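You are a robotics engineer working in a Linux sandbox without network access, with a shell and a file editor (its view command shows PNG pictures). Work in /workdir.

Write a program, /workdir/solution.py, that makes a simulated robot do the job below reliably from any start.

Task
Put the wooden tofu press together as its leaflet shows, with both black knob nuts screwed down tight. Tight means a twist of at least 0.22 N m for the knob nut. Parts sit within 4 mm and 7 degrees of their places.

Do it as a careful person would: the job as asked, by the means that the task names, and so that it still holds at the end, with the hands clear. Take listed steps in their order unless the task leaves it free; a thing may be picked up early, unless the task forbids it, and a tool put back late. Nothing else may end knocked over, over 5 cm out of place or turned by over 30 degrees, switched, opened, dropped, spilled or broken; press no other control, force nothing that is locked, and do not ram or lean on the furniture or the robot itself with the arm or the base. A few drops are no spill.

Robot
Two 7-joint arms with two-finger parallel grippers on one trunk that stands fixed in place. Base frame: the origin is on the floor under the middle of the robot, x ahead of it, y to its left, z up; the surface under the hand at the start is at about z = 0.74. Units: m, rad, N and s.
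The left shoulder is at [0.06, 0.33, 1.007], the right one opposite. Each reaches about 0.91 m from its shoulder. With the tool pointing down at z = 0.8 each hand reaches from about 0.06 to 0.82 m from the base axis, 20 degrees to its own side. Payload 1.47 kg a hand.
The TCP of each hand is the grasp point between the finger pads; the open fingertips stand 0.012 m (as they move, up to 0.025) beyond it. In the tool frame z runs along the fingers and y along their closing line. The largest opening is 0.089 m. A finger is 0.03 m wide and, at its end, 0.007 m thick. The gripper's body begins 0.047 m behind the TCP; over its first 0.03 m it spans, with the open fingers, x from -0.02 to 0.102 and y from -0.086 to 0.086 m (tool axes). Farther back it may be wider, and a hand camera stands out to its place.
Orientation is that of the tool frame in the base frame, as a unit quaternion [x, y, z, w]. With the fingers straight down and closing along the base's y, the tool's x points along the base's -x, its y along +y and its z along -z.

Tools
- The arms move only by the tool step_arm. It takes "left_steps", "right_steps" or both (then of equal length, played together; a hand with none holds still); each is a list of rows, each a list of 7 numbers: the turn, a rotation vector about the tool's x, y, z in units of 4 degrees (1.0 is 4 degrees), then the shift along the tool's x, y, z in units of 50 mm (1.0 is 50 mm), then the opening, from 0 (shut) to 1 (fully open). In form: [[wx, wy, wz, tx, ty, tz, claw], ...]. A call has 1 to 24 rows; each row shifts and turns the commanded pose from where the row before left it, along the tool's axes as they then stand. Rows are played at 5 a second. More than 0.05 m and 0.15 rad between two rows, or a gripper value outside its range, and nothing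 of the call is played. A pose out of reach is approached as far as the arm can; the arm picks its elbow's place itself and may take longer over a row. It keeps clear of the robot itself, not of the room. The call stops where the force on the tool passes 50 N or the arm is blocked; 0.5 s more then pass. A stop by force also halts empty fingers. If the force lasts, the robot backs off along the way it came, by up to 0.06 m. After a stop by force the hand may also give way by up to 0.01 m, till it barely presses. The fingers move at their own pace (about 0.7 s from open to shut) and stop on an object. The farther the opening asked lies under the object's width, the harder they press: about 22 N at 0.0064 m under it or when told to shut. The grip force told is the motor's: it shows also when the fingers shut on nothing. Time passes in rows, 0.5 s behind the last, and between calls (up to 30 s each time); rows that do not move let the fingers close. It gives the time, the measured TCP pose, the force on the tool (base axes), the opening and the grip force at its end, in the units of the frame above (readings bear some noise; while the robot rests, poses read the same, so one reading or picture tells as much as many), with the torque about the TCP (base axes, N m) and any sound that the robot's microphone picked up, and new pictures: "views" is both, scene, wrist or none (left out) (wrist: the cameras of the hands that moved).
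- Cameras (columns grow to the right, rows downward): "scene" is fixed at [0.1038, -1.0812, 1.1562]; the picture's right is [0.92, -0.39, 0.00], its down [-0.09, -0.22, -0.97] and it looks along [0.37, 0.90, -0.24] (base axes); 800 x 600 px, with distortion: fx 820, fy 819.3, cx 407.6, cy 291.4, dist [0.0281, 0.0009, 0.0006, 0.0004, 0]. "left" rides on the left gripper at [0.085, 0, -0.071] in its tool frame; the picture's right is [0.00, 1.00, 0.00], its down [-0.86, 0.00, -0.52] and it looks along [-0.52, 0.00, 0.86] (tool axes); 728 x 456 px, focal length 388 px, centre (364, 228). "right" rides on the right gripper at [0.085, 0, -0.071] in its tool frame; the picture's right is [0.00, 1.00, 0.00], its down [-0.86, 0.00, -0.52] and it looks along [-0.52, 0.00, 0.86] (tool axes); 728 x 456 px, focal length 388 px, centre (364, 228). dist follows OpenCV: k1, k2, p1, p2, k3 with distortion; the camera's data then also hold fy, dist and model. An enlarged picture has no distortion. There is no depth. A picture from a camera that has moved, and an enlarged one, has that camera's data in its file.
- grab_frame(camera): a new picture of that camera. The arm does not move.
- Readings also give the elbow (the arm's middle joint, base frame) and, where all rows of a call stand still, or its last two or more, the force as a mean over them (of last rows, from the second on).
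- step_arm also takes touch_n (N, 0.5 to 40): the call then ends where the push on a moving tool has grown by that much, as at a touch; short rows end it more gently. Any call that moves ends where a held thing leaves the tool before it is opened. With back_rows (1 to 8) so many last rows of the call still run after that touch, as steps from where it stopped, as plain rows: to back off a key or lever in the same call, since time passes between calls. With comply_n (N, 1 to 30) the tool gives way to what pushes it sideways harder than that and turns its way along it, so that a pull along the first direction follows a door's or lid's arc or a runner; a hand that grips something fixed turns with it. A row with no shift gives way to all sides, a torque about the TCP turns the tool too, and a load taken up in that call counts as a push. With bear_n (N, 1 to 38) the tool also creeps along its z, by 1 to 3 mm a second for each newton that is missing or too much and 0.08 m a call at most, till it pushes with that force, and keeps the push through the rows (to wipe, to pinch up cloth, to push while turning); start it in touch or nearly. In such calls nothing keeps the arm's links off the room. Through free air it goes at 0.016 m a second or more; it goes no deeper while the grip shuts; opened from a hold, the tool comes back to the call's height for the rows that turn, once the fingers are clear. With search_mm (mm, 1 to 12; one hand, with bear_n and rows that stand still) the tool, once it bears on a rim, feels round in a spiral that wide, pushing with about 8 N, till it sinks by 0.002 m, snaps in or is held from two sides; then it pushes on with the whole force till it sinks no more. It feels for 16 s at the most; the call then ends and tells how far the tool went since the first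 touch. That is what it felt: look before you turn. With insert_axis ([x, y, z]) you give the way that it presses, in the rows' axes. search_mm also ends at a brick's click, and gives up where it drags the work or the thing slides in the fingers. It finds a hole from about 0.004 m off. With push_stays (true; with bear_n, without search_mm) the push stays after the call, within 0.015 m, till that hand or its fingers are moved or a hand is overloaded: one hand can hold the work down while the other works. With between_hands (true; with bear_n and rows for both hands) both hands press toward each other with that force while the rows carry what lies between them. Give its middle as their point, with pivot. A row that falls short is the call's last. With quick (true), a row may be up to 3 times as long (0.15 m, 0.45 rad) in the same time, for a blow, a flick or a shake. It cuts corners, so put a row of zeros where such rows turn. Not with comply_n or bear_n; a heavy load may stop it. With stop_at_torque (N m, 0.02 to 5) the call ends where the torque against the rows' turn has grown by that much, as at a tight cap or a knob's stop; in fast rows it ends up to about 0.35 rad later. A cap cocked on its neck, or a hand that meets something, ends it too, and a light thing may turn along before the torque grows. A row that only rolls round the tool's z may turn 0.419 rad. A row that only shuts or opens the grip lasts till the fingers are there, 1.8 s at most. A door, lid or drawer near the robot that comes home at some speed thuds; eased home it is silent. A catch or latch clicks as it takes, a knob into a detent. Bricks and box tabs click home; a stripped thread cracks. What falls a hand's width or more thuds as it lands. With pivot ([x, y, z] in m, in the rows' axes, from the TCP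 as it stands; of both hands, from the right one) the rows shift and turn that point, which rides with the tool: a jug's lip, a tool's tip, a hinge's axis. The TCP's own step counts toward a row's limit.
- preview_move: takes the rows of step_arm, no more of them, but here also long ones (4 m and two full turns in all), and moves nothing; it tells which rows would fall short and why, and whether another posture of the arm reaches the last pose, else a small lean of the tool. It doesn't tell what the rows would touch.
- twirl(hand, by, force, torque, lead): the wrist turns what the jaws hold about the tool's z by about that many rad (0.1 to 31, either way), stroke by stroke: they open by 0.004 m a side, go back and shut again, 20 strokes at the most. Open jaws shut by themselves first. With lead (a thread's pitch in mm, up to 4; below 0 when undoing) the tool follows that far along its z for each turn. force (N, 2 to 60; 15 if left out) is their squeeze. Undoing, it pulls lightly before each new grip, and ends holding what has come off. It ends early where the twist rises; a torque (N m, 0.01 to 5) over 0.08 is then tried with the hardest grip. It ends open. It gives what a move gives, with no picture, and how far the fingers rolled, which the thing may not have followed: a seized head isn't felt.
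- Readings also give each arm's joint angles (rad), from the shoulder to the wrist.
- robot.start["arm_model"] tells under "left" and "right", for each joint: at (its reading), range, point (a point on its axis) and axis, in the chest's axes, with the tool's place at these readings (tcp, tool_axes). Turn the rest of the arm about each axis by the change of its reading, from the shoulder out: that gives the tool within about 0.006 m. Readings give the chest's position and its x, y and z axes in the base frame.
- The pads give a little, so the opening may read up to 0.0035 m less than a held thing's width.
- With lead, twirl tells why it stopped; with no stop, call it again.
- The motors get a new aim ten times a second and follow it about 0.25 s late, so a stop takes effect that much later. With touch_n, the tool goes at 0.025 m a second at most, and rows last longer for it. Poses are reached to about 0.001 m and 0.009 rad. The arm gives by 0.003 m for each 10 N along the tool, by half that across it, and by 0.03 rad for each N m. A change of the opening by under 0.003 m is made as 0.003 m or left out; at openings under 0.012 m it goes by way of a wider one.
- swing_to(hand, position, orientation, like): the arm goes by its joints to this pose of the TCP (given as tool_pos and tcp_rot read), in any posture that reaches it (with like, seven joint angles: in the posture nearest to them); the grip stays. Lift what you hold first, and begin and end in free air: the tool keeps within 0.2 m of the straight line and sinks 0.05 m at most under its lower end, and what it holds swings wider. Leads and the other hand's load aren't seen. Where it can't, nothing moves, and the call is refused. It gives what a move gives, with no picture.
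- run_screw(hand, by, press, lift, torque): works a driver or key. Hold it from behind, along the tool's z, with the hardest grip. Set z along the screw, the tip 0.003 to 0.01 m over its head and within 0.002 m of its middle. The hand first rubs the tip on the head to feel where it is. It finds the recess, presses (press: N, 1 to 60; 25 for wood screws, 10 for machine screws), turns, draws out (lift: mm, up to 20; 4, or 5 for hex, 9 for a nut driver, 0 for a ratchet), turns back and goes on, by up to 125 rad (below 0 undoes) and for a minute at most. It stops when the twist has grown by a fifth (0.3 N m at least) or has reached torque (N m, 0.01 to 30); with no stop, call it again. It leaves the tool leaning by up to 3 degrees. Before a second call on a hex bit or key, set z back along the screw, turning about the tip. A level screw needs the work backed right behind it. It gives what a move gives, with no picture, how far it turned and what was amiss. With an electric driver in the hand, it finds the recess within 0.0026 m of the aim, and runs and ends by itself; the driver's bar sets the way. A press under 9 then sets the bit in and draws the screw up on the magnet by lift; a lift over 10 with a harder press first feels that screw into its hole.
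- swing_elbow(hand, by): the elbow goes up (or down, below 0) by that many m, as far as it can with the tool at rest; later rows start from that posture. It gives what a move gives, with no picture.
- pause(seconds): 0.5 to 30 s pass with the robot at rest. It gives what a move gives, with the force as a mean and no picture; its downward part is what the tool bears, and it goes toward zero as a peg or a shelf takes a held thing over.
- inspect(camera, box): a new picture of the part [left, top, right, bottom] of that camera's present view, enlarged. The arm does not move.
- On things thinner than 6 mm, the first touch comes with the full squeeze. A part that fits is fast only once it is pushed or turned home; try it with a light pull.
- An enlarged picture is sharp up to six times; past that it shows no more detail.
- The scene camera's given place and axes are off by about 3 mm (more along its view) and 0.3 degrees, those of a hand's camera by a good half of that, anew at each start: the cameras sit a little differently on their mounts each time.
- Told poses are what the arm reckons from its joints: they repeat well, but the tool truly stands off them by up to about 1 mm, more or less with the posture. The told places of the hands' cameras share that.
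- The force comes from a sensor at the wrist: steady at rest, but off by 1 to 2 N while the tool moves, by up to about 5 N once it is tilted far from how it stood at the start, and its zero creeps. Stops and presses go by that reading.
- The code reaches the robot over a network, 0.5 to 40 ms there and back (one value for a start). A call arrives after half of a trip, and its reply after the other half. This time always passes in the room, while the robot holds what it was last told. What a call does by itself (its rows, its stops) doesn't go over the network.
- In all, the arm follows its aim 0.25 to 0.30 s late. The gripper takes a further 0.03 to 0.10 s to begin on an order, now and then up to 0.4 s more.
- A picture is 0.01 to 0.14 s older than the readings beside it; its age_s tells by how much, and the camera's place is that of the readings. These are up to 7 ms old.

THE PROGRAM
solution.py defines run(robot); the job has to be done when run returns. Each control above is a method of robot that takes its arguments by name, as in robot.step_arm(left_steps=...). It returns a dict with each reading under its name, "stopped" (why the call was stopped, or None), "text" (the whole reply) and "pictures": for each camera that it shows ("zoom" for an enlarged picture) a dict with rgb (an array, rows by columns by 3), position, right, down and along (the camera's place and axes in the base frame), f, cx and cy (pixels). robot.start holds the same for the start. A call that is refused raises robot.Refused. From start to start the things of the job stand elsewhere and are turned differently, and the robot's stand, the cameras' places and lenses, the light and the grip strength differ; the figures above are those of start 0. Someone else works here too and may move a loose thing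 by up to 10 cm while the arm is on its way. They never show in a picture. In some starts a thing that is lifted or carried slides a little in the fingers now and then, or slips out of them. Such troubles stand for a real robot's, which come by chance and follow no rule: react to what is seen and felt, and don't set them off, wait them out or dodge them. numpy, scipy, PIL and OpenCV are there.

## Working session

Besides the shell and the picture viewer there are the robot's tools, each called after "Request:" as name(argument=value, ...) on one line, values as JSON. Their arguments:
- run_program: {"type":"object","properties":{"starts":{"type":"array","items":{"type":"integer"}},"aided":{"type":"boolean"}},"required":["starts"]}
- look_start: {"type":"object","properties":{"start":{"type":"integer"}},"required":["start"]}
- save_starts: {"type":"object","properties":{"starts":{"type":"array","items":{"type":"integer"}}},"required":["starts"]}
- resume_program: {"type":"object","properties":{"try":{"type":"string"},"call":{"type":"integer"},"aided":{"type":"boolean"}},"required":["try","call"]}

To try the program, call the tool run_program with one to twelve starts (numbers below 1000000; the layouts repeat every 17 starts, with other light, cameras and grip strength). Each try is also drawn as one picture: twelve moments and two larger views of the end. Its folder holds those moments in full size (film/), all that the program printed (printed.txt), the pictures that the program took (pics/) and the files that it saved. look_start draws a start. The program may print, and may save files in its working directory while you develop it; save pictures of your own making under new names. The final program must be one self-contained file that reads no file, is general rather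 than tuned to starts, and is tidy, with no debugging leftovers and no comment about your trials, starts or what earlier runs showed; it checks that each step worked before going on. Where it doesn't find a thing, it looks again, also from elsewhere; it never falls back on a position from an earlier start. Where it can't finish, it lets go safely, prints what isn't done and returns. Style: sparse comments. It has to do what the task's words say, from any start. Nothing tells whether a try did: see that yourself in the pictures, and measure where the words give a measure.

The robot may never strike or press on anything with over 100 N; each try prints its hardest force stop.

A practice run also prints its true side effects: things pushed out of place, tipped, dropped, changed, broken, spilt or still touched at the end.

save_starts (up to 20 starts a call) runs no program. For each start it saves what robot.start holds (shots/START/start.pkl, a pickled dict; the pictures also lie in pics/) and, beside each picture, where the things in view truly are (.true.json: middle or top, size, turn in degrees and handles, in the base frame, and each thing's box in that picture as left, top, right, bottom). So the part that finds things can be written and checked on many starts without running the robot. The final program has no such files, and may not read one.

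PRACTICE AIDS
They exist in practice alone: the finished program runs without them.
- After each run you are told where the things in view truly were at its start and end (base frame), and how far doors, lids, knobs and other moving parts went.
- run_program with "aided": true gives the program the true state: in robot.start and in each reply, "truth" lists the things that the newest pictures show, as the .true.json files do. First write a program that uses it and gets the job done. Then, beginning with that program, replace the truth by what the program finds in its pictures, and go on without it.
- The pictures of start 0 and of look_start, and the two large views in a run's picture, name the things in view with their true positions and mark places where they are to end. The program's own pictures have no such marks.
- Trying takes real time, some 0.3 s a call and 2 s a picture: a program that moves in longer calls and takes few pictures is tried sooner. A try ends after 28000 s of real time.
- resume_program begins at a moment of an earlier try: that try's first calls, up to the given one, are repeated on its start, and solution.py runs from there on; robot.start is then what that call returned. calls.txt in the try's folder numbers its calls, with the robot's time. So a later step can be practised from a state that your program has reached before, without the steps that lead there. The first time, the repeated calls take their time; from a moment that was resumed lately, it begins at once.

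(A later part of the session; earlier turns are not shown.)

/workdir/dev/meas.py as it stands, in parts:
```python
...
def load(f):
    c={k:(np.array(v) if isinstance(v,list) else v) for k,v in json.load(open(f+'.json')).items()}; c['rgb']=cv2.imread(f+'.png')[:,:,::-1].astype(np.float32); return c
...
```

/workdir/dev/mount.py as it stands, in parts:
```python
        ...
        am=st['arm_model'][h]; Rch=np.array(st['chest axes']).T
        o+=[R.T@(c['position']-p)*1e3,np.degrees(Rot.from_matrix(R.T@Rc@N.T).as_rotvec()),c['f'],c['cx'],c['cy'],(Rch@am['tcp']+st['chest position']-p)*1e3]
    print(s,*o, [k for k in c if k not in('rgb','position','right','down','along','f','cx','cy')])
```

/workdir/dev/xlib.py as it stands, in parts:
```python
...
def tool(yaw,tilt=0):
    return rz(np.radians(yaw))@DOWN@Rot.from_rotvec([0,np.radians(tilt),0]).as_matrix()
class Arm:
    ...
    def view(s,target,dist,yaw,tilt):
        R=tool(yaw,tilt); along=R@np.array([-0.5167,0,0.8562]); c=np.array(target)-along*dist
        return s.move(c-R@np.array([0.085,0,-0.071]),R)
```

```bash
mkdir -p /workdir/src; cd /workdir; cat > src/a_geometry.py <<'EOF'
"""Puts the wooden tofu press together as its leaflet shows and tightens both knob nuts."""
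import itertools
from collections import namedtuple

import cv2
import numpy as np
from scipy import fft, ndimage
from scipy.spatial import ConvexHull
from scipy.spatial.transform import Rotation

MM = 1e-3
DEG = np.pi / 180
TABLE = 0.74
X, Y, Z = np.eye(3)
norm = np.linalg.norm


class Trouble(Exception):
    pass


# ---------------------------------------------------------------- poses

def turn(vector):
    return cv2.Rodrigues(np.asarray(vector, float))[0]


def turn_vector(R):
    return Rotation.from_matrix(R).as_rotvec()


def pose(p=(0, 0, 0), R=np.eye(3)):
    T = np.eye(4)
    T[:3, :3], T[:3, 3] = R, p
    return T


def flat_pose(x, y, yaw, z=TABLE):
    return pose((x, y, z), turn(Z * yaw))


def inv(T):
    return pose(-T[:3, :3].T @ T[:3, 3], T[:3, :3].T)


def apply(T, P):
    return np.asarray(P) @ T[:3, :3].T + T[:3, 3]


def shifted(T, by):
    return pose(T[:3, 3] + by, T[:3, :3])


def nudge(six):
    return pose(six[:3], turn(six[3:]))


def yaw_of(T):
    return np.arctan2(T[1, 0], T[0, 0])


def wrap(angle):
    return (angle + np.pi) % (2 * np.pi) - np.pi


def unit(v):
    return v / (norm(v, axis=-1, keepdims=True) + 1e-12)


def apart(A, B):
    """Distance and angle between two poses."""
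    return norm(A[:3, 3] - B[:3, 3]), norm(turn_vector(A[:3, :3].T @ B[:3, :3]))


# ---------------------------------------------------------------- shapes

def rect(hx, hy, z, x=0, y=0):
    return np.array([(x - hx, y - hy, z), (x + hx, y - hy, z), (x + hx, y + hy, z), (x - hx, y + hy, z)], float)


def circle(r, z, x=0, y=0, n=24, lobes=0.0):
    a = np.arange(n) * 2 * np.pi / n
    r = r + lobes * np.cos(6 * a)
    return np.stack([x + r * np.cos(a), y + r * np.sin(a), np.full(n, float(z))], 1)


class Shape:
    """Convex solids and the edges that a picture shows of them. Built in mm, kept in m."""

    def __init__(self, pitch=2.0):
        self.pitch = pitch
        self.solids, self.corners, self.tubes = [], [], []
        self.points, self.tangents, self.skin = np.zeros((0, 3)), np.zeros((0, 3)), np.zeros((0, 3))

    def solid(self, *corners):
        corners = np.vstack(corners) * MM
        hull = ConvexHull(corners)
        self.solids.append(np.unique(hull.equations.round(7), axis=0))
        self.corners.append(corners)
        skin = []
        for a, b, c in corners[hull.simplices]:
            n = int(max(norm(b - a), norm(c - a), norm(c - b)) / (3 * MM)) + 1
            i, j = np.nonzero(np.add.outer(np.arange(n + 1), np.arange(n + 1)) <= n)
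            skin.append(a + np.outer(i / n, b - a) + np.outer(j / n, c - a))
        skin = np.vstack([corners, *skin])
        self.skin = np.vstack([self.skin, skin[np.unique((skin / (4 * MM)).round(), axis=0, return_index=True)[1]]])

    def box(self, hx, hy, z0, z1, x=0, y=0):
        self.solid(rect(hx, hy, z0, x, y), rect(hx, hy, z1, x, y))

    def tube(self, r, z0, z1, x=0, y=0):
        self.solid(circle(r, z0, x, y), circle(r, z1, x, y))
        self.tubes.append(np.array([r, z0, z1, x, y]) * MM)

    def line(self, a, b):
        a, b = np.array(a, float), np.array(b, float)
        n = max(1, round(norm(b - a) / self.pitch))
        self.points = np.vstack([self.points, (a + np.outer((np.arange(n) + 0.5) / n, b - a)) * MM])
        self.tangents = np.vstack([self.tangents, np.tile(unit(b - a), (n, 1))])

    def loop(self, corners):
        for a, b in zip(corners, np.roll(corners, -1, 0)):
            self.line(a, b)

    def ring(self, *args, **kwargs):
        points = circle(*args, **kwargs)
        self.points = np.vstack([self.points, points * MM])
        self.tangents = np.vstack([self.tangents, unit(np.roll(points, -1, 0) - np.roll(points, 1, 0))])

    def posts(self, hx, hy, z0, z1):
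        for a, b in zip(rect(hx, hy, z0), rect(hx, hy, z1)):
            self.line(a, b)

    def edges(self, eye):
        """Edge points and their directions, with the outlines of round parts as seen from eye."""
        points, tangents = [self.points], [self.tangents]
        for r, z0, z1, x, y in self.tubes:
            away = np.hypot(eye[0] - x, eye[1] - y)
            if away > 1.5 * r:
                z = np.arange(z0 + MM, z1 - MM, self.pitch * MM)
                for side in (-1, 1):
                    a = np.arctan2(eye[1] - y, eye[0] - x) + side * np.arccos(r / away)
                    points.append(np.outer(z, Z) + (x + r * np.cos(a), y + r * np.sin(a), 0))
                    tangents.append(np.tile(Z, (len(z), 1)))
        return np.vstack(points), np.vstack(tangents)

    def hides(self, eye, points, grown):
        """Which of the points the solids, grown by so much, hide from eye."""
        hidden = np.zeros(len(points), bool)
        rays = points - eye
        for faces in self.solids:
            outside = faces[:, :3] @ eye + faces[:, 3] - grown
            rate = rays @ faces[:, :3].T
            rate[np.abs(rate) < 1e-9] = 1e-9
            at = -outside / rate
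            hidden |= np.where(rate < 0, at, 0).max(1) < np.minimum(np.where(rate > 0, at, 1).min(1), 1)
        return hidden

EOF
cat > src/b_parts.py <<'EOF'
# The parts: origin in the middle of the underside, x along the part, z up.
BASE_TOP, SLOT_FLOOR, POCKET_FLOOR, ROD_TOP = 22, 12, 18, 143
SLOT_Y, GROOVE_X, ROD_X = 36, 65, 105


def base_shape():
    s = Shape(3)
    s.box(125, 60, 0, SLOT_FLOOR)
    s.box(56, 26, 0, POCKET_FLOOR)
    s.loop(rect(125, 60, BASE_TOP))
    s.loop(rect(57, 27, BASE_TOP))
    s.posts(125, 60, 2, BASE_TOP)
    for k in (-1, 1):
        s.box(19.75, 60, 0, BASE_TOP, x=k * 105.25)
        s.box(125, 8, 0, BASE_TOP, y=k * 52)
        s.box(34, 28, 0, BASE_TOP, x=k * 91)
        s.box(57, 0.5, 0, BASE_TOP, y=k * 27.5)
        s.loop(rect(85.5, 8, BASE_TOP, y=k * SLOT_Y))
        s.tube(4, BASE_TOP, ROD_TOP - 2, x=k * ROD_X)
        s.ring(3, ROD_TOP, x=k * ROD_X, n=12)
    return s


def drain_shape():
    s = Shape(2.5)
    s.box(55.5, 25.5, 0, 13)
    s.loop(rect(55.5, 25.5, 1))
    s.posts(55.5, 25.5, 2, 17)
    for i in range(-3, 4):
        s.box(5, 25.5, 13, 18, x=i * 16.7)
        s.loop(rect(4.6, 25.5, 18, x=i * 16.7))
    return s


def side_shape():
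    """The grooves are in the face toward +y."""
    s = Shape(2.5)
    s.box(85, 4, 0, 62, y=-2)
    s.box(58.5, 6, 0, 62)
    s.line((-85, -6, 62), (85, -6, 62))
    s.line((-58, 6, 62), (58, 6, 62))
    s.loop(rect(85, 6, 1.5))
    s.posts(85, 6, 2, 62)
    for k in (-1, 1):
        s.box(6.75, 6, 0, 62, x=k * 78.25)
        s.line((k * 85, -6, 62), (k * 85, 6, 62))
        s.line((k * 72, 6, 62), (k * 85, 6, 62))
        s.line((k * 59, 2, 62), (k * 71, 2, 62))
        for x, top in ((59.5, 58), (70.5, 72)):
            s.line((k * x, 6, 2), (k * x, 6, 59))
            s.line((k * top, 2, 62), (k * top, 6, 62))
    return s


def end_shape():
    s = Shape()
    s.solid(rect(32.3, 3.8, 0), rect(33.5, 5, 1.2), rect(33.5, 5, 50.8), rect(32.3, 3.8, 52))
    s.loop(rect(32.3, 3.8, 52))
    s.loop(rect(33.5, 5, 50.8))
    s.loop(rect(33.5, 5, 1.2))
    s.posts(33.5, 5, 2, 50)
    return s


def lid_shape():
    s = Shape()
    s.box(58.5, 28.5, 0, 10)
    s.box(24, 11, 10, 40)
    s.tube(5, 40, 50)
    s.solid(circle(5, 50), circle(3, 54))
    s.loop(rect(58.5, 28.5, 10))
    s.loop(rect(58.5, 28.5, 1.5))
    s.loop(rect(23.7, 10.7, 39.7))
    s.loop(rect(24, 11, 10))
    s.posts(23.7, 10.7, 11, 39)
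    s.posts(58.5, 28.5, 2, 10)
    s.ring(3, 54, n=12)
    return s


def block_shape():
    s = Shape(1.5)
    s.tube(19, 0, 26)
    for z, lip in ((0.6, 0), (25.4, 26)):
        s.ring(19, z, n=60)
        s.ring(7.1, lip)
        s.ring(5.6, abs(lip - 1.5))
    return s


def sleeve_shape():
    s = Shape()
    s.tube(10, 0, 81)
    for z, lip in ((0.6, 0), (80.4, 81)):
        s.ring(10, z, n=40)
        s.ring(5.6, lip)
    return s


def bar_shape():
    s = Shape(3)
    s.box(122, 15, 0, 18)
    s.posts(121.8, 14.8, 1, 17)
    for z in (0.2, 17.8):
        s.loop(rect(121.8, 14.8, z))
    for z, k in itertools.product((0, 18), (-1, 1)):
        s.ring(5, z, x=k * ROD_X, n=20)
    return s


def nut_shape():
    """A knob with six lobes, one of them toward +x, on a boss."""
    s = Shape(1.5)
    s.solid(circle(16.1, 6, n=36, lobes=1), circle(16.1, 18, n=36, lobes=1))
    s.tube(11, 0, 6)
    s.ring(16.1, 17, n=72, lobes=1)
    s.ring(16.1, 7, n=72, lobes=1)
    s.ring(4.25, 18, lobes=0.27)
    return s


def fingers_shape(gap):
    s = Shape()
    half, tip = gap / 2 / MM, finger_tip(gap) / MM
    for k in (-1, 1):
        s.box(15, 3.5, tip - 40, tip, y=k * (half + 3.5))
        s.box(15, 7, tip - 70, tip - 9, y=k * (half + 7))
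    return s


def finger_tip(gap):
    return np.interp(gap, (0, 0.018, 0.036, 0.053, 0.07, 0.089), (0.0248, 0.025, 0.0242, 0.022, 0.0183, 0.012))

EOF
cat > src/c_fit.py <<'EOF'
# ---------------------------------------------------------------- fitting shapes to pictures

MOUNT = pose((0.085, 0, -0.071), np.array([(0, 1, 0), (-0.85617, 0, -0.51669), (-0.51669, 0, 0.85617)]).T)
WIDTH, HEIGHT = 728, 456
Fit = namedtuple('Fit', 'T score seen weight')


class View:
    """A picture from a hand's camera."""

    def __init__(self, picture, hand):
        self.hand, self.rgb = hand, picture['rgb']
        self.f, self.centre = picture['f'], np.array([picture['cx'] - 0.5, picture['cy'] - 0.5])
        U, _, Vt = np.linalg.svd(np.stack([picture['right'], picture['down'], picture['along']], 1))
        self.tool = pose(picture['position'], U @ Vt) @ inv(MOUNT)
        self.fingers = fingers_shape(hand.gap)
        self.blurs = {}

    @property
    def camera(self):
        return self.tool @ self.hand.camera_fix @ MOUNT

    def project(self, points):
        local = apply(inv(self.camera), points)
        depth = np.maximum(local[..., 2], 0.01)
        return self.centre + self.f * local[..., :2] / depth[..., None], depth

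    def blurred(self, sigma):
        sigma = 2 ** (round(2 * np.log2(max(sigma, 1))) / 2)
        if sigma not in self.blurs:
            self.blurs[sigma] = cv2.GaussianBlur(np.log(self.rgb.astype(np.float32) + 25), (0, 0), sigma)
        return self.blurs[sigma], sigma

    def shows(self, points, others=()):
        pixels, _ = self.project(points)
        shown = np.all((pixels > 3) & (pixels < np.array(self.rgb.shape[1::-1]) - 4), 1)
        for shape, T, grown in [(self.fingers, self.tool, 1.5 * MM)] + [(s, T, -0.3 * MM) for s, T in others]:
            local = inv(T)
            shown[shown] = ~shape.hides(apply(local, self.camera[:3, 3]), apply(local, points[shown]), grown)
        return shown


def sample(image, pixels):
    pixels = np.asarray(pixels, np.float32)
    return cv2.remap(image, pixels[..., 0], pixels[..., 1], cv2.INTER_LINEAR, borderMode=cv2.BORDER_REPLICATE)


def visible_edges(view, shape, T, others):
    points, tangents = shape.edges(apply(inv(T), view.camera[:3, 3]))
    shown = view.shows(apply(T, points), [(shape, T), *others])
    return points[shown], tangents[shown]


def edge_matches(view, T, points, tangents, reach):
    """Colour steps within reach of each edge point: offsets, strengths and how a nudge of T changes them."""
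    pixels, depth = view.project(apply(T, points))
    along = (view.project(apply(T, points + 1e-4 * tangents))[0] - pixels) / 1e-4
    scale = view.f / depth
    keep = norm(along, axis=1) > 0.25 * scale
    if not keep.any():
        return None
    points, pixels, along, scale = points[keep], pixels[keep], unit(along[keep]), scale[keep]
    normal = along[:, ::-1] * (1, -1)
    span = np.maximum(reach * scale, 3)
    image, sigma = view.blurred(np.median(span) / 7)
    steps = np.linspace(-1, 1, 33)
    line = pixels[:, None] + normal[:, None] * (span[:, None] * steps)[..., None]
    colour = sum(sample(image, line + (along * k * 0.5 * MM * scale[:, None])[:, None]) for k in (-1, 0, 1)) / 3
    slope = norm(colour[:, 2:] - colour[:, :-2], axis=2) * (8 * max(sigma, 1.3) / span)[:, None]
    before, here, after = slope[:, :-2], slope[:, 1:-1], slope[:, 2:]
    peak = (here > before) & (here >= after)
    between = np.where(peak, 0.5 * (before - after) / np.minimum(before - 2 * here + after, -1e-9), 0)
    offsets = (steps[2:-2] + between / 16) * (span / scale)[:, None]
    strengths = peak * here ** 2 / (here ** 2 + 0.04 ** 2)
    moves = [view.project(apply(T @ nudge(1e-5 * e), points))[0] - pixels for e in np.eye(6)]
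    rates = np.stack([(move * normal).sum(1) / scale for move in moves], 1) / 1e-5
    return offsets, strengths, rates, 1 / scale, points


def fit(shape, T, views, others=(), loose=(0.02, 0.02, 0.002, 0.01, 0.01, 0.5), reaches=(5, 2.5, 1.2, 0.7)):
    """The pose near T that lays the shape's edges on those in the pictures. loose: spread of T in its own axes."""
    start, prior = T, np.diag(1 / np.square(loose))
    for reach in np.array(reaches) * MM:
        found = [edge_matches(v, T, *visible_edges(v, shape, T, others), reach) for v in views]
        found = [f for f in found if f is not None]
        if not found:
            return Fit(start, 0.0, 0, np.zeros((6, 6)))
        offsets, strengths, rates, pixel, _ = map(np.concatenate, zip(*found))
        so_far = np.r_[(inv(start) @ T)[:3, 3], turn_vector(start[:3, :3].T @ T[:3, :3])]
        six = np.zeros(6)
        for share in (0.6, 0.5, 0.4, 0.3, 0.25, 0.2, 0.2):
            sigma = np.maximum(share * reach, 0.6 * pixel)
            w = strengths * np.exp(-0.5 * ((offsets - (rates @ six)[:, None]) / sigma[:, None]) ** 2)
            total = w.sum(1)
            target = (w * offsets).sum(1) / (total + 1e-9)
            trust = total / (total + 0.3) / (2 * sigma) ** 2
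            weight = rates.T @ (rates * trust[:, None])
            six = np.linalg.solve(weight + prior, rates.T @ (trust * target) - prior @ so_far)
        T = T @ nudge(six)
    near = np.abs(offsets - (rates @ six)[:, None]) < np.maximum(0.35 * MM, 0.8 * pixel)[:, None]
    return Fit(T, float((strengths * near).max(1).mean()), len(offsets), weight)

EOF
cat > dev/common.py <<'EOF'
import glob, pickle, json, sys, time
exec(''.join(open(f).read() for f in sorted(glob.glob('/workdir/src/*.py'))))
np.set_printoptions(precision=2,suppress=True,linewidth=220)
class FakeHand:
    def __init__(s): s.gap=0.0887; s.camera_fix=np.eye(4)
def draw(view,shape,T,others=(),im=None,col=(255,0,0)):
    im=view.rgb.copy() if im is None else im
    p,_=visible_edges(view,shape,T,others)
    for u in view.project(apply(T,p))[0]: cv2.circle(im,(int(u[0]*16),int(u[1]*16)),16,col,-1,cv2.LINE_AA,4)
    return im
def montage(ims,cols,f,w=728):
    ims=[cv2.resize(i,(w,int(w*456/728)),interpolation=cv2.INTER_AREA) for i in ims]
    while len(ims)%cols: ims.append(np.zeros_like(ims[0]))
    cv2.imwrite(f,np.vstack([np.hstack(ims[i:i+cols]) for i in range(0,len(ims),cols)])[:,:,::-1])
def six_of(T): return np.r_[T[:3,3]*1e3,turn_vector(T[:3,:3])/DEG]
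EOF
cat > dev/bundle.py <<'EOF'
exec(open('/workdir/dev/common.py').read())
from scipy.optimize import least_squares
log,tr=pickle.load(open('/workdir/runs/005_start13/log.pkl','rb'))
H={'left':FakeHand(),'right':FakeHand()}
SH=dict(base=base_shape(),drain=drain_shape(),side=side_shape(),end=end_shape(),lid=lid_shape(),block=block_shape(),sleeve=sleeve_shape(),bar=bar_shape(),nut=nut_shape())
key={'tofu press base':'base','ribbed drain board':'drain','grooved side board':'side','end board':'end','pressing lid':'lid','round pressing block':'block','stop sleeve':'sleeve','cross bar':'bar','knob nut':'nut'}
W=[[key[t['name']],flat_pose(*t['centre'][:2],t['yaw']*DEG+(np.pi if key[t['name']]=='side' else 0),t['foot_top_z'][0])] for t in tr if t['name'] in key]
V=[(e['name'],e['side'],View(e['pic'],H[e['side']])) for e in log]
if __name__=='__main__':
  for h in H:
    vs=[v for n,s,v in V if n=='base' and s==h]
    for it in range(2):
        fs=[fit(SH['base'],W[0][1],[v],loose=(.02,.02,.01,.03,.03,.3)) for v in vs]
        print(h,it,'scores',[(round(f.score,2),f.seen) for f in fs])
        if it: 
            for f in fs: print(six_of(inv(B)@f.T))
        old=H[h].camera_fix
        def res(x):
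            F=nudge(x[:6]); B=W[0][1]@nudge([x[6],x[7],0,0,0,x[8]])
            return np.concatenate([six_of(inv(B)@v.tool@F@inv(old)@inv(v.tool)@f.T)/[.3,.3,.4,.08,.08,.06] for v,f in zip(vs,fs)]+[x[:3]/.002,x[3:6]/.003])
        x=least_squares(res,np.zeros(9),x_scale=1e-3).x
        H[h].camera_fix=nudge(x[:6]); B=W[0][1]@nudge([x[6],x[7],0,0,0,x[8]])
        print(' fix',six_of(H[h].camera_fix),'cam shift',(H[h].camera_fix@MOUNT-MOUNT)[:3,3]*1e3,'base',six_of(B))
  pickle.dump({h:H[h].camera_fix for h in H},open('/workdir/dev/fix13.pkl','wb'))
  ims=[]
  for name in ('base','side','drain','bar','lid','nut'):
    v=[v for n,s,v in V if n==name][2]; im=None
    for n,T in W:
        o=[(SH[m],U) for m,U in W if U is not T]
        f=fit(SH[n],T,[v],o)
        if f.seen>30: im=draw(v,SH[n],f.T,o,im); print(name,n,round(f.score,2),f.seen,six_of(inv(T)@f.T))
    ims.append(im)
  montage(ims,2,'/workdir/dev/m.png')
EOF
time python3 dev/bundle.py
```

```text
left 0 scores [(0.9, 705), (0.85, 705), (0.84, 641), (0.88, 730), (0.92, 706), (0.88, 705), (0.85, 641)]
 fix [-1.07  0.2   3.54 -0.09  0.11  0.  ] cam shift [-1.21  0.1   3.37] base [ 595.49   55.1   740.     -0.     -0.   -101.12]
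left 1 scores [(0.9, 712), (0.85, 705), (0.84, 642), (0.89, 732), (0.92, 713), (0.86, 705), (0.85, 641)]
[ 0.03  0.34 -0.2   0.1  -0.02 -0.05]
[-0.15  0.08 -0.29  0.3   0.02 -0.02]
[ 0.47 -0.04  0.32 -0.1  -0.29  0.03]
[ 0.04 -0.06 -0.09 -0.24 -0.23  0.09]
[-0.1  -0.3  -0.44 -0.14  0.03 -0.07]
[ 0.05 -0.02  0.03 -0.3   0.01 -0.04]
[-0.37 -0.02  0.63  0.07  0.35  0.04]
 fix [-1.07  0.21  3.52 -0.08  0.12  0.  ] cam shift [-1.21  0.12  3.34] base [ 595.49   55.1   740.     -0.     -0.   -101.12]
right 0 scores [(0.87, 711), (0.79, 733), (0.83, 656), (0.85, 639), (0.84, 586), (0.85, 729), (0.81, 643)]
 fix [-1.86 -0.71  0.65 -0.04 -0.15  0.02] cam shift [-1.67 -0.73  0.88] base [ 596.69   54.29  740.     -0.     -0.   -101.52]
right 1 scores [(0.86, 712), (0.79, 732), (0.83, 656), (0.85, 639), (0.82, 587), (0.85, 729), (0.82, 643)]
[-0.08  0.56 -0.44  0.28 -0.06 -0.11]
[ 0.08  0.21 -0.19  0.2   0.07  0.06]
[-0.22 -0.28 -0.06 -0.03  0.11  0.02]
[-0.18 -0.18  0.24 -0.15  0.21  0.02]
[-0.19  0.03  0.23 -0.17  0.15 -0.05]
[ 0.11 -0.44 -0.34 -0.36 -0.07  0.06]
[ 0.4   0.05  0.51  0.06 -0.15  0.02]
 fix [-1.87 -0.72  0.63 -0.04 -0.15  0.02] cam shift [-1.69 -0.74  0.85] base [ 596.68   54.31  740.     -0.     -0.   -101.51]
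base base 0.84 642 [ 0.48 -0.56  0.36 -0.1  -0.32 -0.1 ]
base bar 0.98 280 [ 1.15 -0.18 -0.68 -0.67 -0.71  0.17]
side drain 0.94 153 [ 1.83 -2.18 -3.95 -0.16 -0.48  0.02]
side side 0.93 285 [-0.03  0.54 -1.95  0.3   0.22 -0.12]
side end 0.82 261 [-1.13 -1.11 -2.58 -1.06  0.46 -0.37]
side side 0.92 327 [ 0.6   0.5  -2.08  0.11  0.27 -0.15]
side end 0.81 261 [-1.68 -1.84 -3.34 -0.94  0.44 -0.19]
drain drain 0.93 388 [ 0.85 -1.2  -2.48 -0.04  0.25  0.26]
bar base 0.91 273 [-0.35 -0.16 -1.72 -0.34  0.25  0.1 ]
bar bar 0.96 297 [ 0.62 -0.84 -2.21 -0.9  -0.25 -0.13]
lid lid 0.88 351 [-0.45  1.78 -0.36  0.51 -0.25 -0.64]
nut nut 0.58 89 [ 1.42 -0.91  0.09 -0.04 -0.12 -7.3 ]
real	0m3.710s
user	0m3.013s
sys	0m0.490s
```

View /workdir/dev/m.png

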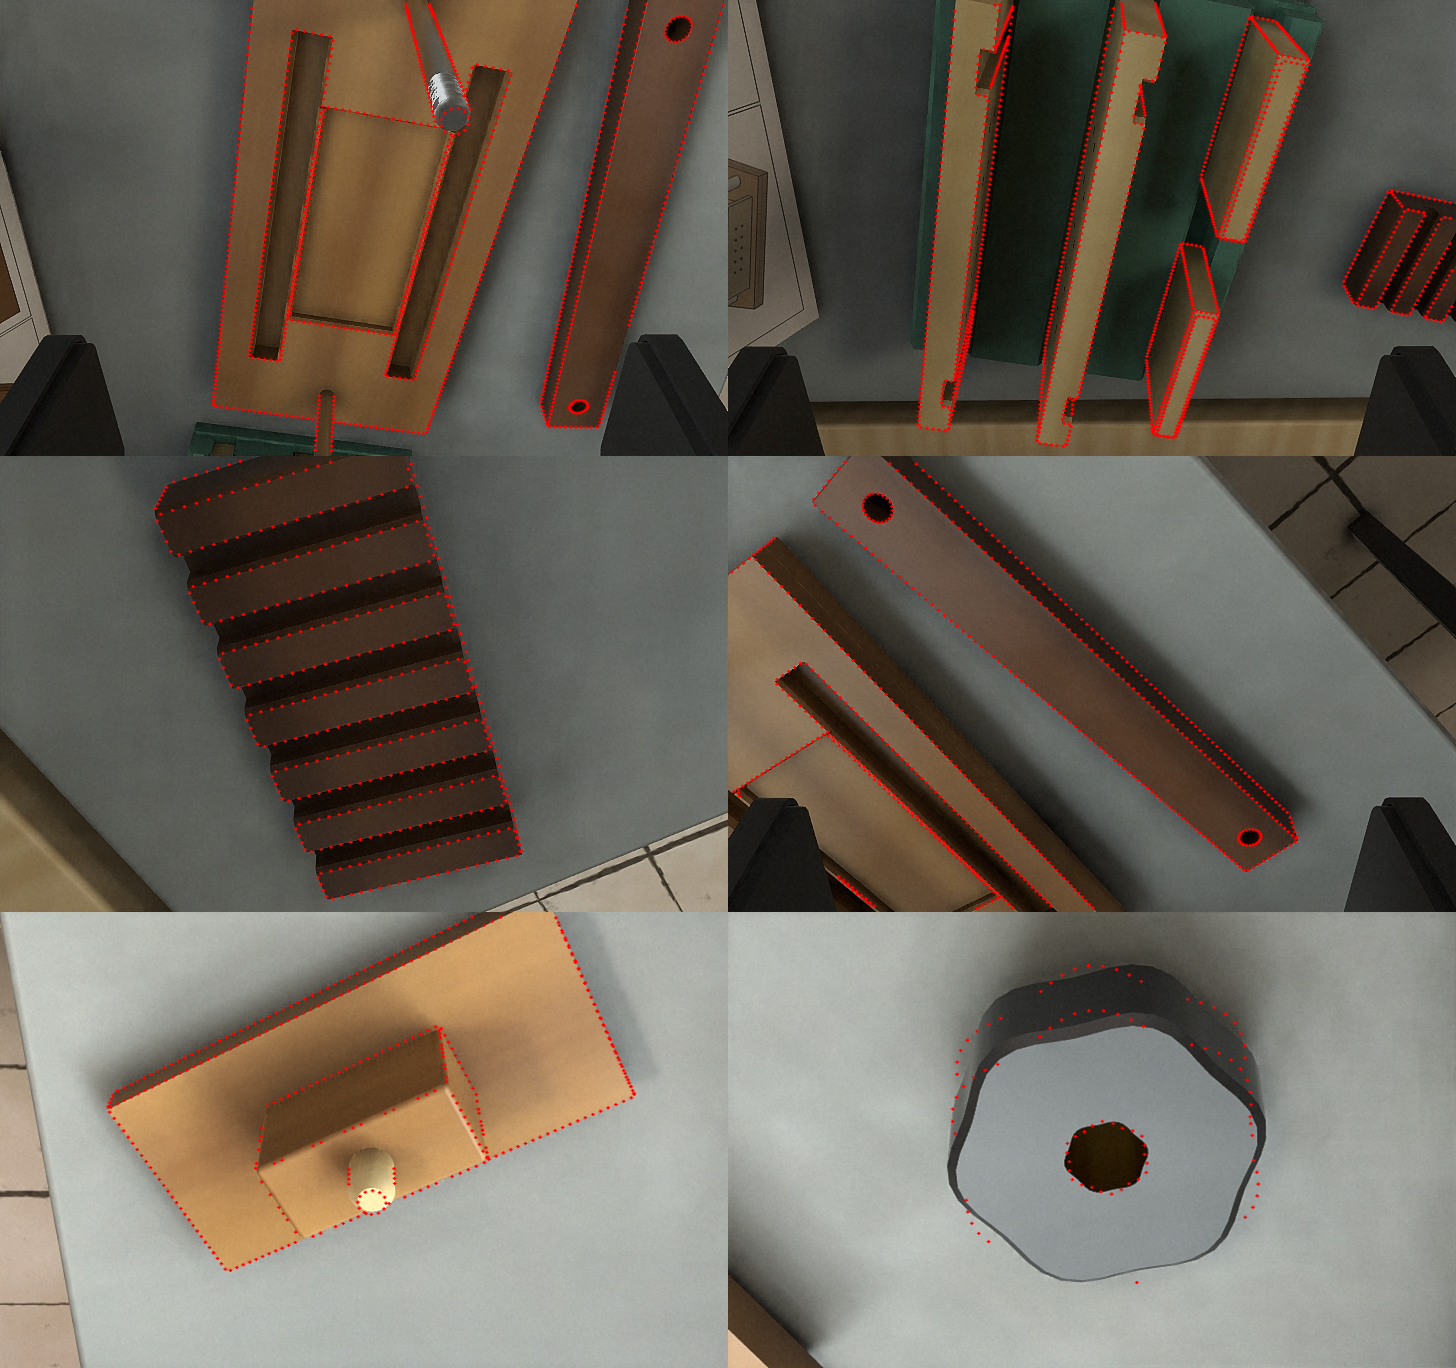

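```bash
cd /workdir; cat > dev/edges.py <<'EOF'
exec(open('/workdir/dev/bundle.py').read().split("if __name__")[0])
for h,F in pickle.load(open('/workdir/dev/fix13.pkl','rb')).items(): H[h].camera_fix=F
def report(n,viewname,which=0,yawfix=0):
    S=SH[n]; T0=[T for m,T in W if m==n][which]; o=[(SH[m],U) for m,U in W if U is not T0]; T0=T0@nudge([0,0,0,0,0,yawfix*DEG])
    groups={}
    for nm,s,v in V:
        if nm!=viewname: continue
        f=fit(S,T0,[v],o,loose=(.02,.02,.005,.001,.001,.3))
        if f.seen<30 or f.score<0.5: continue
        print('  ',s,round(f.score,2),six_of(inv(T0)@f.T))
        p,t=visible_edges(v,S,f.T,o); off,st,rates,px,pts=edge_matches(v,f.T,p,t,1.0*MM)
        k=(st*np.exp(-.5*(off/.0007)**2)).argmax(1); i=np.arange(len(k)); e=off[i,k]; ok=st[i,k]>0.5
        tt={tuple(a):b for a,b in zip(p,t)}
        for P,ee,r in zip(pts[ok],e[ok],rates[ok]):
            tn=tt[tuple(P)]; sg=np.where(P>=0,1,-1); sg[2]=1
            if n=='side': sg[1]=1
            a=np.abs(tn).argmax()
            if abs(tn[a])>0.999: key=('xyz'[a],)+tuple(np.round(np.delete(P*sg,a)*1e3,1)); row=np.delete(r[:3]*sg,a)
            else:
                c=np.array([np.sign(P[0])*ROD_X*MM,0]) if n in('base','bar') else np.zeros(2); d=P[:2]-c
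                key=('r',round(norm(d)*1e3,0 if n=='nut' else 1),round(P[2]*1e3,1)); row=np.array([r[:2]@unit(d),r[2]])
                if n in('base','bar'): groups.setdefault(('ringx',P[2]*1e3,0),[]).append((r[0]*sg[0],r[2],ee))
            if n=='base' and key[0]=='z' and key[1]<115: key=('z',105.,0.); row=np.array([r[0]*sg[0],r[:2]@unit(P[:2]-[sg[0]*.105,0])])
            groups.setdefault(key,[]).append((*row,ee))
    for k in sorted(groups):
        g=np.array(groups[k])
        if len(g)<12: continue
        A=g[:,:2]; x=np.linalg.solve(A.T@A+0.02*np.eye(2),A.T@g[:,2]); print(n,k[0],[float(a) for a in k[1:]],len(g),'->',x*1e3,'rms',round((g[:,2]-A@x).std()*1e3,2))
for a in sys.argv[1:]:
    a=a.split(','); report(a[0],a[1],int(a[2]),float(a[3]))
EOF
python3 dev/edges.py base,base,0,0 side,side,0,0 end,side,0,0 bar,bar,0,0 | grep -v "^   "
```

```text
base r [3.0, 143.0] 73 -> [ 0.01 -1.03] rms 0.28
base ringx [143.00000000000003, 0.0] 73 -> [ 0.06 -0.98] rms 0.28
base x [3.0, 143.0] 15 -> [ 0.05 -1.  ] rms 0.25
base x [27.0, 22.0] 1052 -> [-0.01  0.03] rms 0.24
base x [28.0, 22.0] 1564 -> [0.34 0.04] rms 0.33
base x [44.0, 22.0] 1593 -> [0.16 0.1 ] rms 0.15
base x [60.0, 22.0] 2153 -> [-0.05 -0.02] rms 0.1
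base y [57.0, 22.0] 502 -> [ 0.1  -0.06] rms 0.11
base y [85.5, 22.0] 279 -> [-0.1   0.02] rms 0.13
base y [125.0, 22.0] 748 -> [ 0.01 -0.13] rms 0.12
base z [105.0, 0.0] 1398 -> [-0.05 -0.07] rms 0.14
base z [125.0, 60.0] 101 -> [-0.14 -0.12] rms 0.2
side x [-6.0, 1.5] 84 -> [ 0.2  -0.96] rms 0.24
side x [-6.0, 62.0] 340 -> [-0.03 -0.03] rms 0.06
side x [2.0, 62.0] 50 -> [ 0.05 -0.04] rms 0.06
side x [6.0, 1.5] 85 -> [-0.5  -0.23] rms 0.27
side x [6.0, 62.0] 274 -> [ 0.05 -0.02] rms 0.05
side y [58.0, 62.0] 20 -> [-0.04  0.  ] rms 0.12
side y [72.0, 62.0] 20 -> [ 0.04 -0.1 ] rms 0.09
side y [85.0, 62.0] 46 -> [ 0.03 -0.1 ] rms 0.08
side z [59.5, 6.0] 102 -> [-0.04  0.18] rms 0.23
side z [70.5, 6.0] 98 -> [-0.05  0.05] rms 0.19
side z [85.0, -6.0] 150 -> [-0.06 -0.09] rms 0.18
side z [85.0, 6.0] 116 -> [0.02 0.01] rms 0.15
end x [3.8, 52.0] 297 -> [0.11 0.31] rms 0.2
end x [5.0, 1.2] 87 -> [-0.47 -0.58] rms 0.49
end x [5.0, 50.8] 324 -> [ 0.06 -0.21] rms 0.13
end y [32.3, 52.0] 28 -> [-0.02  0.36] rms 0.15
end y [33.5, 50.8] 45 -> [-0.09 -0.43] rms 0.21
end z [33.5, 5.0] 248 -> [-0.03  0.04] rms 0.15
bar r [5.0, 18.0] 112 -> [-0.01 -0.12] rms 0.1
bar ringx [18.000000000000004, 0.0] 112 -> [-0.1  -0.05] rms 0.08
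bar x [5.0, 18.0] 14 -> [-0.02  0.01] rms 0.12
bar x [14.8, 0.2] 238 -> [0.42 0.79] rms 0.11
bar x [14.8, 17.8] 625 -> [-0.02  0.05] rms 0.13
bar y [121.8, 17.8] 67 -> [0.08 0.04] rms 0.08
bar z [121.8, 14.8] 25 -> [-0.21  0.18] rms 0.06
```

```bash
cd /workdir; python3 dev/edges.py drain,drain,0,0 lid,lid,0,0 sleeve,sleeve,0,0
```

```text
   left 0.96 [-0.63 -1.27 -3.04 -0.02 -0.06  0.26]
   left 0.87 [ 0.14 -1.23 -2.46 -0.   -0.03  0.28]
   left 0.93 [ 1.07 -1.24 -2.77 -0.    0.04  0.29]
   left 0.98 [ 0.94 -0.37 -2.65  0.02  0.04  0.24]
drain x [25.5, 1.0] 165 -> [-0.15  0.32] rms 0.19
drain x [25.5, 18.0] 221 -> [ 0.09 -0.15] rms 0.06
drain y [4.6, 18.0] 159 -> [-0.03  0.06] rms 0.07
drain y [12.1, 18.0] 160 -> [0.  0.1] rms 0.1
drain y [21.3, 18.0] 160 -> [-0.04  0.01] rms 0.07
drain y [28.8, 18.0] 160 -> [0.01 0.06] rms 0.1
drain y [38.0, 18.0] 160 -> [-0.04 -0.04] rms 0.12
drain y [45.5, 18.0] 160 -> [ 0.07 -0.05] rms 0.05
drain y [54.7, 18.0] 154 -> [ 0.01 -0.09] rms 0.16
drain y [55.5, 1.0] 37 -> [0.2  1.17] rms 0.05
drain z [55.5, 25.5] 49 -> [0.15 0.03] rms 0.1
   right 0.8 [-0.76  1.35  0.85 -0.   -0.01 -0.54]
   right 0.74 [-0.03  1.4   0.21 -0.04  0.03 -0.56]
   right 0.84 [-0.5   1.56  0.    0.01 -0.03 -0.55]
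   right 0.79 [-0.66  1.04  0.09  0.04 -0.02 -0.57]
lid r [3.0, 54.0] 20 -> [ 0.07 -0.78] rms 0.4
lid x [10.7, 39.7] 113 -> [-0.16 -0.5 ] rms 0.3
lid x [11.0, 10.0] 88 -> [-0.2 -0.2] rms 0.37
lid x [28.5, 1.5] 190 -> [-0.02 -0.32] rms 0.06
lid x [28.5, 10.0] 379 -> [0.   0.12] rms 0.07
lid y [23.7, 39.7] 57 -> [-0.17 -0.47] rms 0.25
lid y [24.0, 10.0] 42 -> [-0.12  0.66] rms 0.23
lid y [58.5, 1.5] 65 -> [-0.   -0.22] rms 0.04
lid y [58.5, 10.0] 186 -> [ 0.   -0.03] rms 0.04
lid z [23.7, 10.7] 105 -> [-0.2  -0.11] rms 0.34
lid z [58.5, 28.5] 33 -> [-0.05 -0.  ] rms 0.08
   right 0.91 [-0.09 -0.09 -2.16 -0.02 -0.05 -0.  ]
   right 0.94 [-0.66 -0.3  -2.17  0.07 -0.   -0.01]
   right 0.91 [-0.51  0.56 -3.02  0.01 -0.05 -0.  ]
sleeve r [5.6, 81.0] 52 -> [-0.2   0.33] rms 0.18
sleeve r [10.0, 0.6] 62 -> [0.07 0.37] rms 0.1
sleeve r [10.0, 80.4] 108 -> [ 0.01 -0.05] rms 0.05
sleeve z [2.3, 9.7] 40 -> [0.01 0.02] rms 0.05
sleeve z [3.8, 9.3] 40 -> [0.03 0.06] rms 0.05
sleeve z [9.3, 3.6] 40 -> [0.06 0.03] rms 0.07
sleeve z [9.3, 3.8] 40 -> [0.02 0.01] rms 0.05
sleeve z [9.7, 2.3] 40 -> [0.05 0.01] rms 0.06
sleeve z [9.8, 2.1] 40 -> [0.02 0.  ] rms 0.05
```

```bash
cd /workdir; cat > dev/stats.py <<'EOF'
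exec(open('/workdir/dev/common.py').read())
key={'tofu press base':('base',[(0,.052,.023),(.07,0,.023),(-.07,0,.023),(0,-.052,.023)]),'ribbed drain board':('drain',[(0,0,.018),(.0334,0,.018)]),'grooved side board':('side',[(0,0,.062),(.03,0,.062)]),'end board':('end',[(0,0,.052),(.02,0,.052)]),'pressing lid':('lid',[(.045,0,.01),(-.045,0,.01)]),'round pressing block':('block',[(.013,0,.026),(-.013,0,.026)]),'stop sleeve':('sleeve',[(.008,0,.081)]),'cross bar':('bar',[(0,0,.018),(.06,0,.018)]),'knob nut':('nut',[(.01,0,.018),(-.01,0,.018)]),'green drying rack':('rack',[(0,.024,.022),(0,-.024,.022)]),'cooling board':('cool',[(0,0,.01)])}
S={}
for s in range(17):
    st=pickle.load(open(f'/workdir/shots/{s}/start.pkl','rb'))
    for h in('left','right'):
        v=View(st['pictures'][h],FakeHand()); im=v.blurred(1)[0]
        G=np.stack(np.meshgrid(np.arange(.4,.76,.01),np.arange(-.33,.42,.01),[.74]),-1).reshape(-1,3); G=G[v.shows(G)]
        c=sample(im,v.project(G)[0][None])[0]; tab=np.median(c,0)
        ch=c-c.mean(1,keepdims=True); m=np.median(ch,0); near=norm(ch-m,axis=1)<.06; tab=np.median(c[near],0)
        S.setdefault('tableabs',[]).append([tab[0]-tab[2],tab[1]-(tab[0]+tab[2])/2,tab.mean()])
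        for x in (c[near]-tab)[::20]: S.setdefault('table',[]).append([x[0]-x[2],x[1]-(x[0]+x[2])/2,x.mean()])
        for t in json.load(open(f'/workdir/shots/{s}/pics/000_{h}.true.json'))['things']:
            if t['name'] in key:
                n,P=key[t['name']]; P=apply(flat_pose(*t['centre'][:2],t['yaw']*DEG,t['foot_top_z'][0]),P); P=P[v.shows(P)]
                if len(P):
                    for x in sample(im,v.project(P)[0][None])[0]-tab: S.setdefault(n,[]).append([x[0]-x[2],x[1]-(x[0]+x[2])/2,x.mean()])
for n,a in S.items(): print(n,len(a),*np.percentile(a,[3,25,50,75,97],axis=0).T)
# nut outline
def ld(f):
    c={k:(np.array(v) if isinstance(v,list) else v) for k,v in json.load(open(f+'.json')).items()}; c['rgb']=cv2.imread(f+'.png')[:,:,::-1].copy(); return c
v=View(ld('/workdir/runs/004_start0/pics/041_zoom'),FakeHand())
g=np.stack(np.meshgrid(np.arange(-25,25,.1),np.arange(-25,25,.1),[18.]),-1)[:,:,0]*MM
a=sample(v.rgb,v.project(apply(flat_pose(.541,-.197,-5*DEG),g))[0])
for r in (4,15,16,17): cv2.circle(a,(255,240),r*10,(255,0,0),1)
v=View(ld('/workdir/runs/003_start0/pics/002_right'),FakeHand()); v2=View(ld('/workdir/runs/003_start0/pics/005_right'),FakeHand())
def ray(v,u,w): return v.camera[:3,:3]@np.array([(u-363.5)/v.f,(w-227.5)/v.f,1])
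def plane(v,u,w,o,n): d=ray(v,727-u,455-w); e=v.camera[:3,3]; return e+d*((o-e)@n)/(d@n)
A=plane(v,145,361,Z*.741,Z); B=plane(v,588,370,Z*.741,Z); print(A*1e3,B*1e3,norm(A-B))
ex=unit(A-B); ey=np.cross(ex,Z)
for lean in (25,30,35):
    up=Z*np.cos(lean*DEG)+ey*np.sin(lean*DEG); n=np.cross(ex,up)
    print(lean,*[np.array([(p-(A+B)/2)@ex,(p-(A+B)/2)@up])*1e3 for p in [plane(v,u,w,A,n) for u,w in((150,355),(583,361),(146,267),(143,169),(251,67),(366,170),(481,171),(258,356),(417,358),(620,30),(300,29))]])
cv2.imwrite('/workdir/dev/m.png',a[:,:,::-1])
EOF
python3 dev/stats.py
```

```text
tableabs 34 [-0.09 -0.02 -0.    0.04  0.09] [-0.    0.01  0.02  0.03  0.04] [4.76 5.01 5.12 5.26 5.33]
table 2031 [-0.02 -0.01 -0.    0.    0.05] [-0.01 -0.   -0.    0.    0.01] [-0.52 -0.11  0.    0.06  0.19]
base 95 [0.23 0.37 0.41 0.46 0.54] [-0.03 -0.01 -0.01  0.    0.01] [-0.28 -0.15 -0.09 -0.05  0.09]
drain 29 [0.21 0.3  0.38 0.43 0.49] [-0.06 -0.05 -0.05 -0.05 -0.04] [-0.64 -0.53 -0.45 -0.38 -0.25]
side 58 [0.15 0.29 0.34 0.36 0.48] [0.01 0.04 0.04 0.05 0.07] [-0.36  0.01  0.13  0.24  0.42]
end 54 [0.2  0.26 0.33 0.37 0.44] [0.03 0.04 0.05 0.06 0.09] [-0.23  0.03  0.17  0.27  0.42]
lid 47 [0.36 0.43 0.49 0.53 0.61] [-0.02 -0.01 -0.    0.    0.02] [-0.29 -0.23 -0.17 -0.11  0.06]
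sleeve 48 [-0.04  0.01  0.03  0.04  0.09] [-0.02 -0.01 -0.01 -0.    0.01] [-0.23  0.09  0.23  0.37  0.61]
bar 55 [0.23 0.29 0.38 0.44 0.53] [-0.06 -0.05 -0.05 -0.04 -0.04] [-0.49 -0.38 -0.3  -0.25 -0.11]
nut 104 [-0.06 -0.04 -0.03 -0.01  0.01] [-0.03 -0.02 -0.01 -0.01  0.  ] [-0.77 -0.62 -0.51 -0.32 -0.08]
block 50 [0.11 0.19 0.23 0.28 0.35] [-0.06 -0.05 -0.05 -0.04 -0.03] [-0.79 -0.6  -0.46 -0.4  -0.24]
cool 12 [0.22 0.26 0.3  0.31 0.37] [-0.04 -0.04 -0.04 -0.03 -0.02] [-0.68 -0.51 -0.46 -0.35 -0.23]
rack 19 [-0.08  0.18  0.42  0.51  0.54] [0.03 0.07 0.08 0.12 0.14] [-0.9  -0.63 -0.46 -0.26  0.23]
[802.81 159.83 741.  ] [ 794.43 -264.92  741.  ] 0.4248319417581433
25 [206.73   6.64] [-206.29    9.52] [199.35  96.34] [190.84 184.63] [ 93.8  266.53] [  1.25 186.31] [-95.2  186.75] [102.34   7.9 ] [-49.6    9.18] [-192.18  295.63] [ 53.93 294.46]
30 [207.08   6.31] [-206.78    9.05] [204.34  93.66] [200.22 183.67] [100.66 270.98] [  1.41 185.42] [-99.79 185.88] [102.55   7.51] [-49.71   8.73] [-207.44  302.95] [ 58.39 301.65]
35 [207.4    6.06] [-207.23    8.69] [209.1  91.8] [209.56 184.11] [107.82 277.74] [  1.56 185.94] [-104.38  186.43] [102.74   7.21] [-49.81   8.38] [-223.6   313.08] [ 63.12 311.63]
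```

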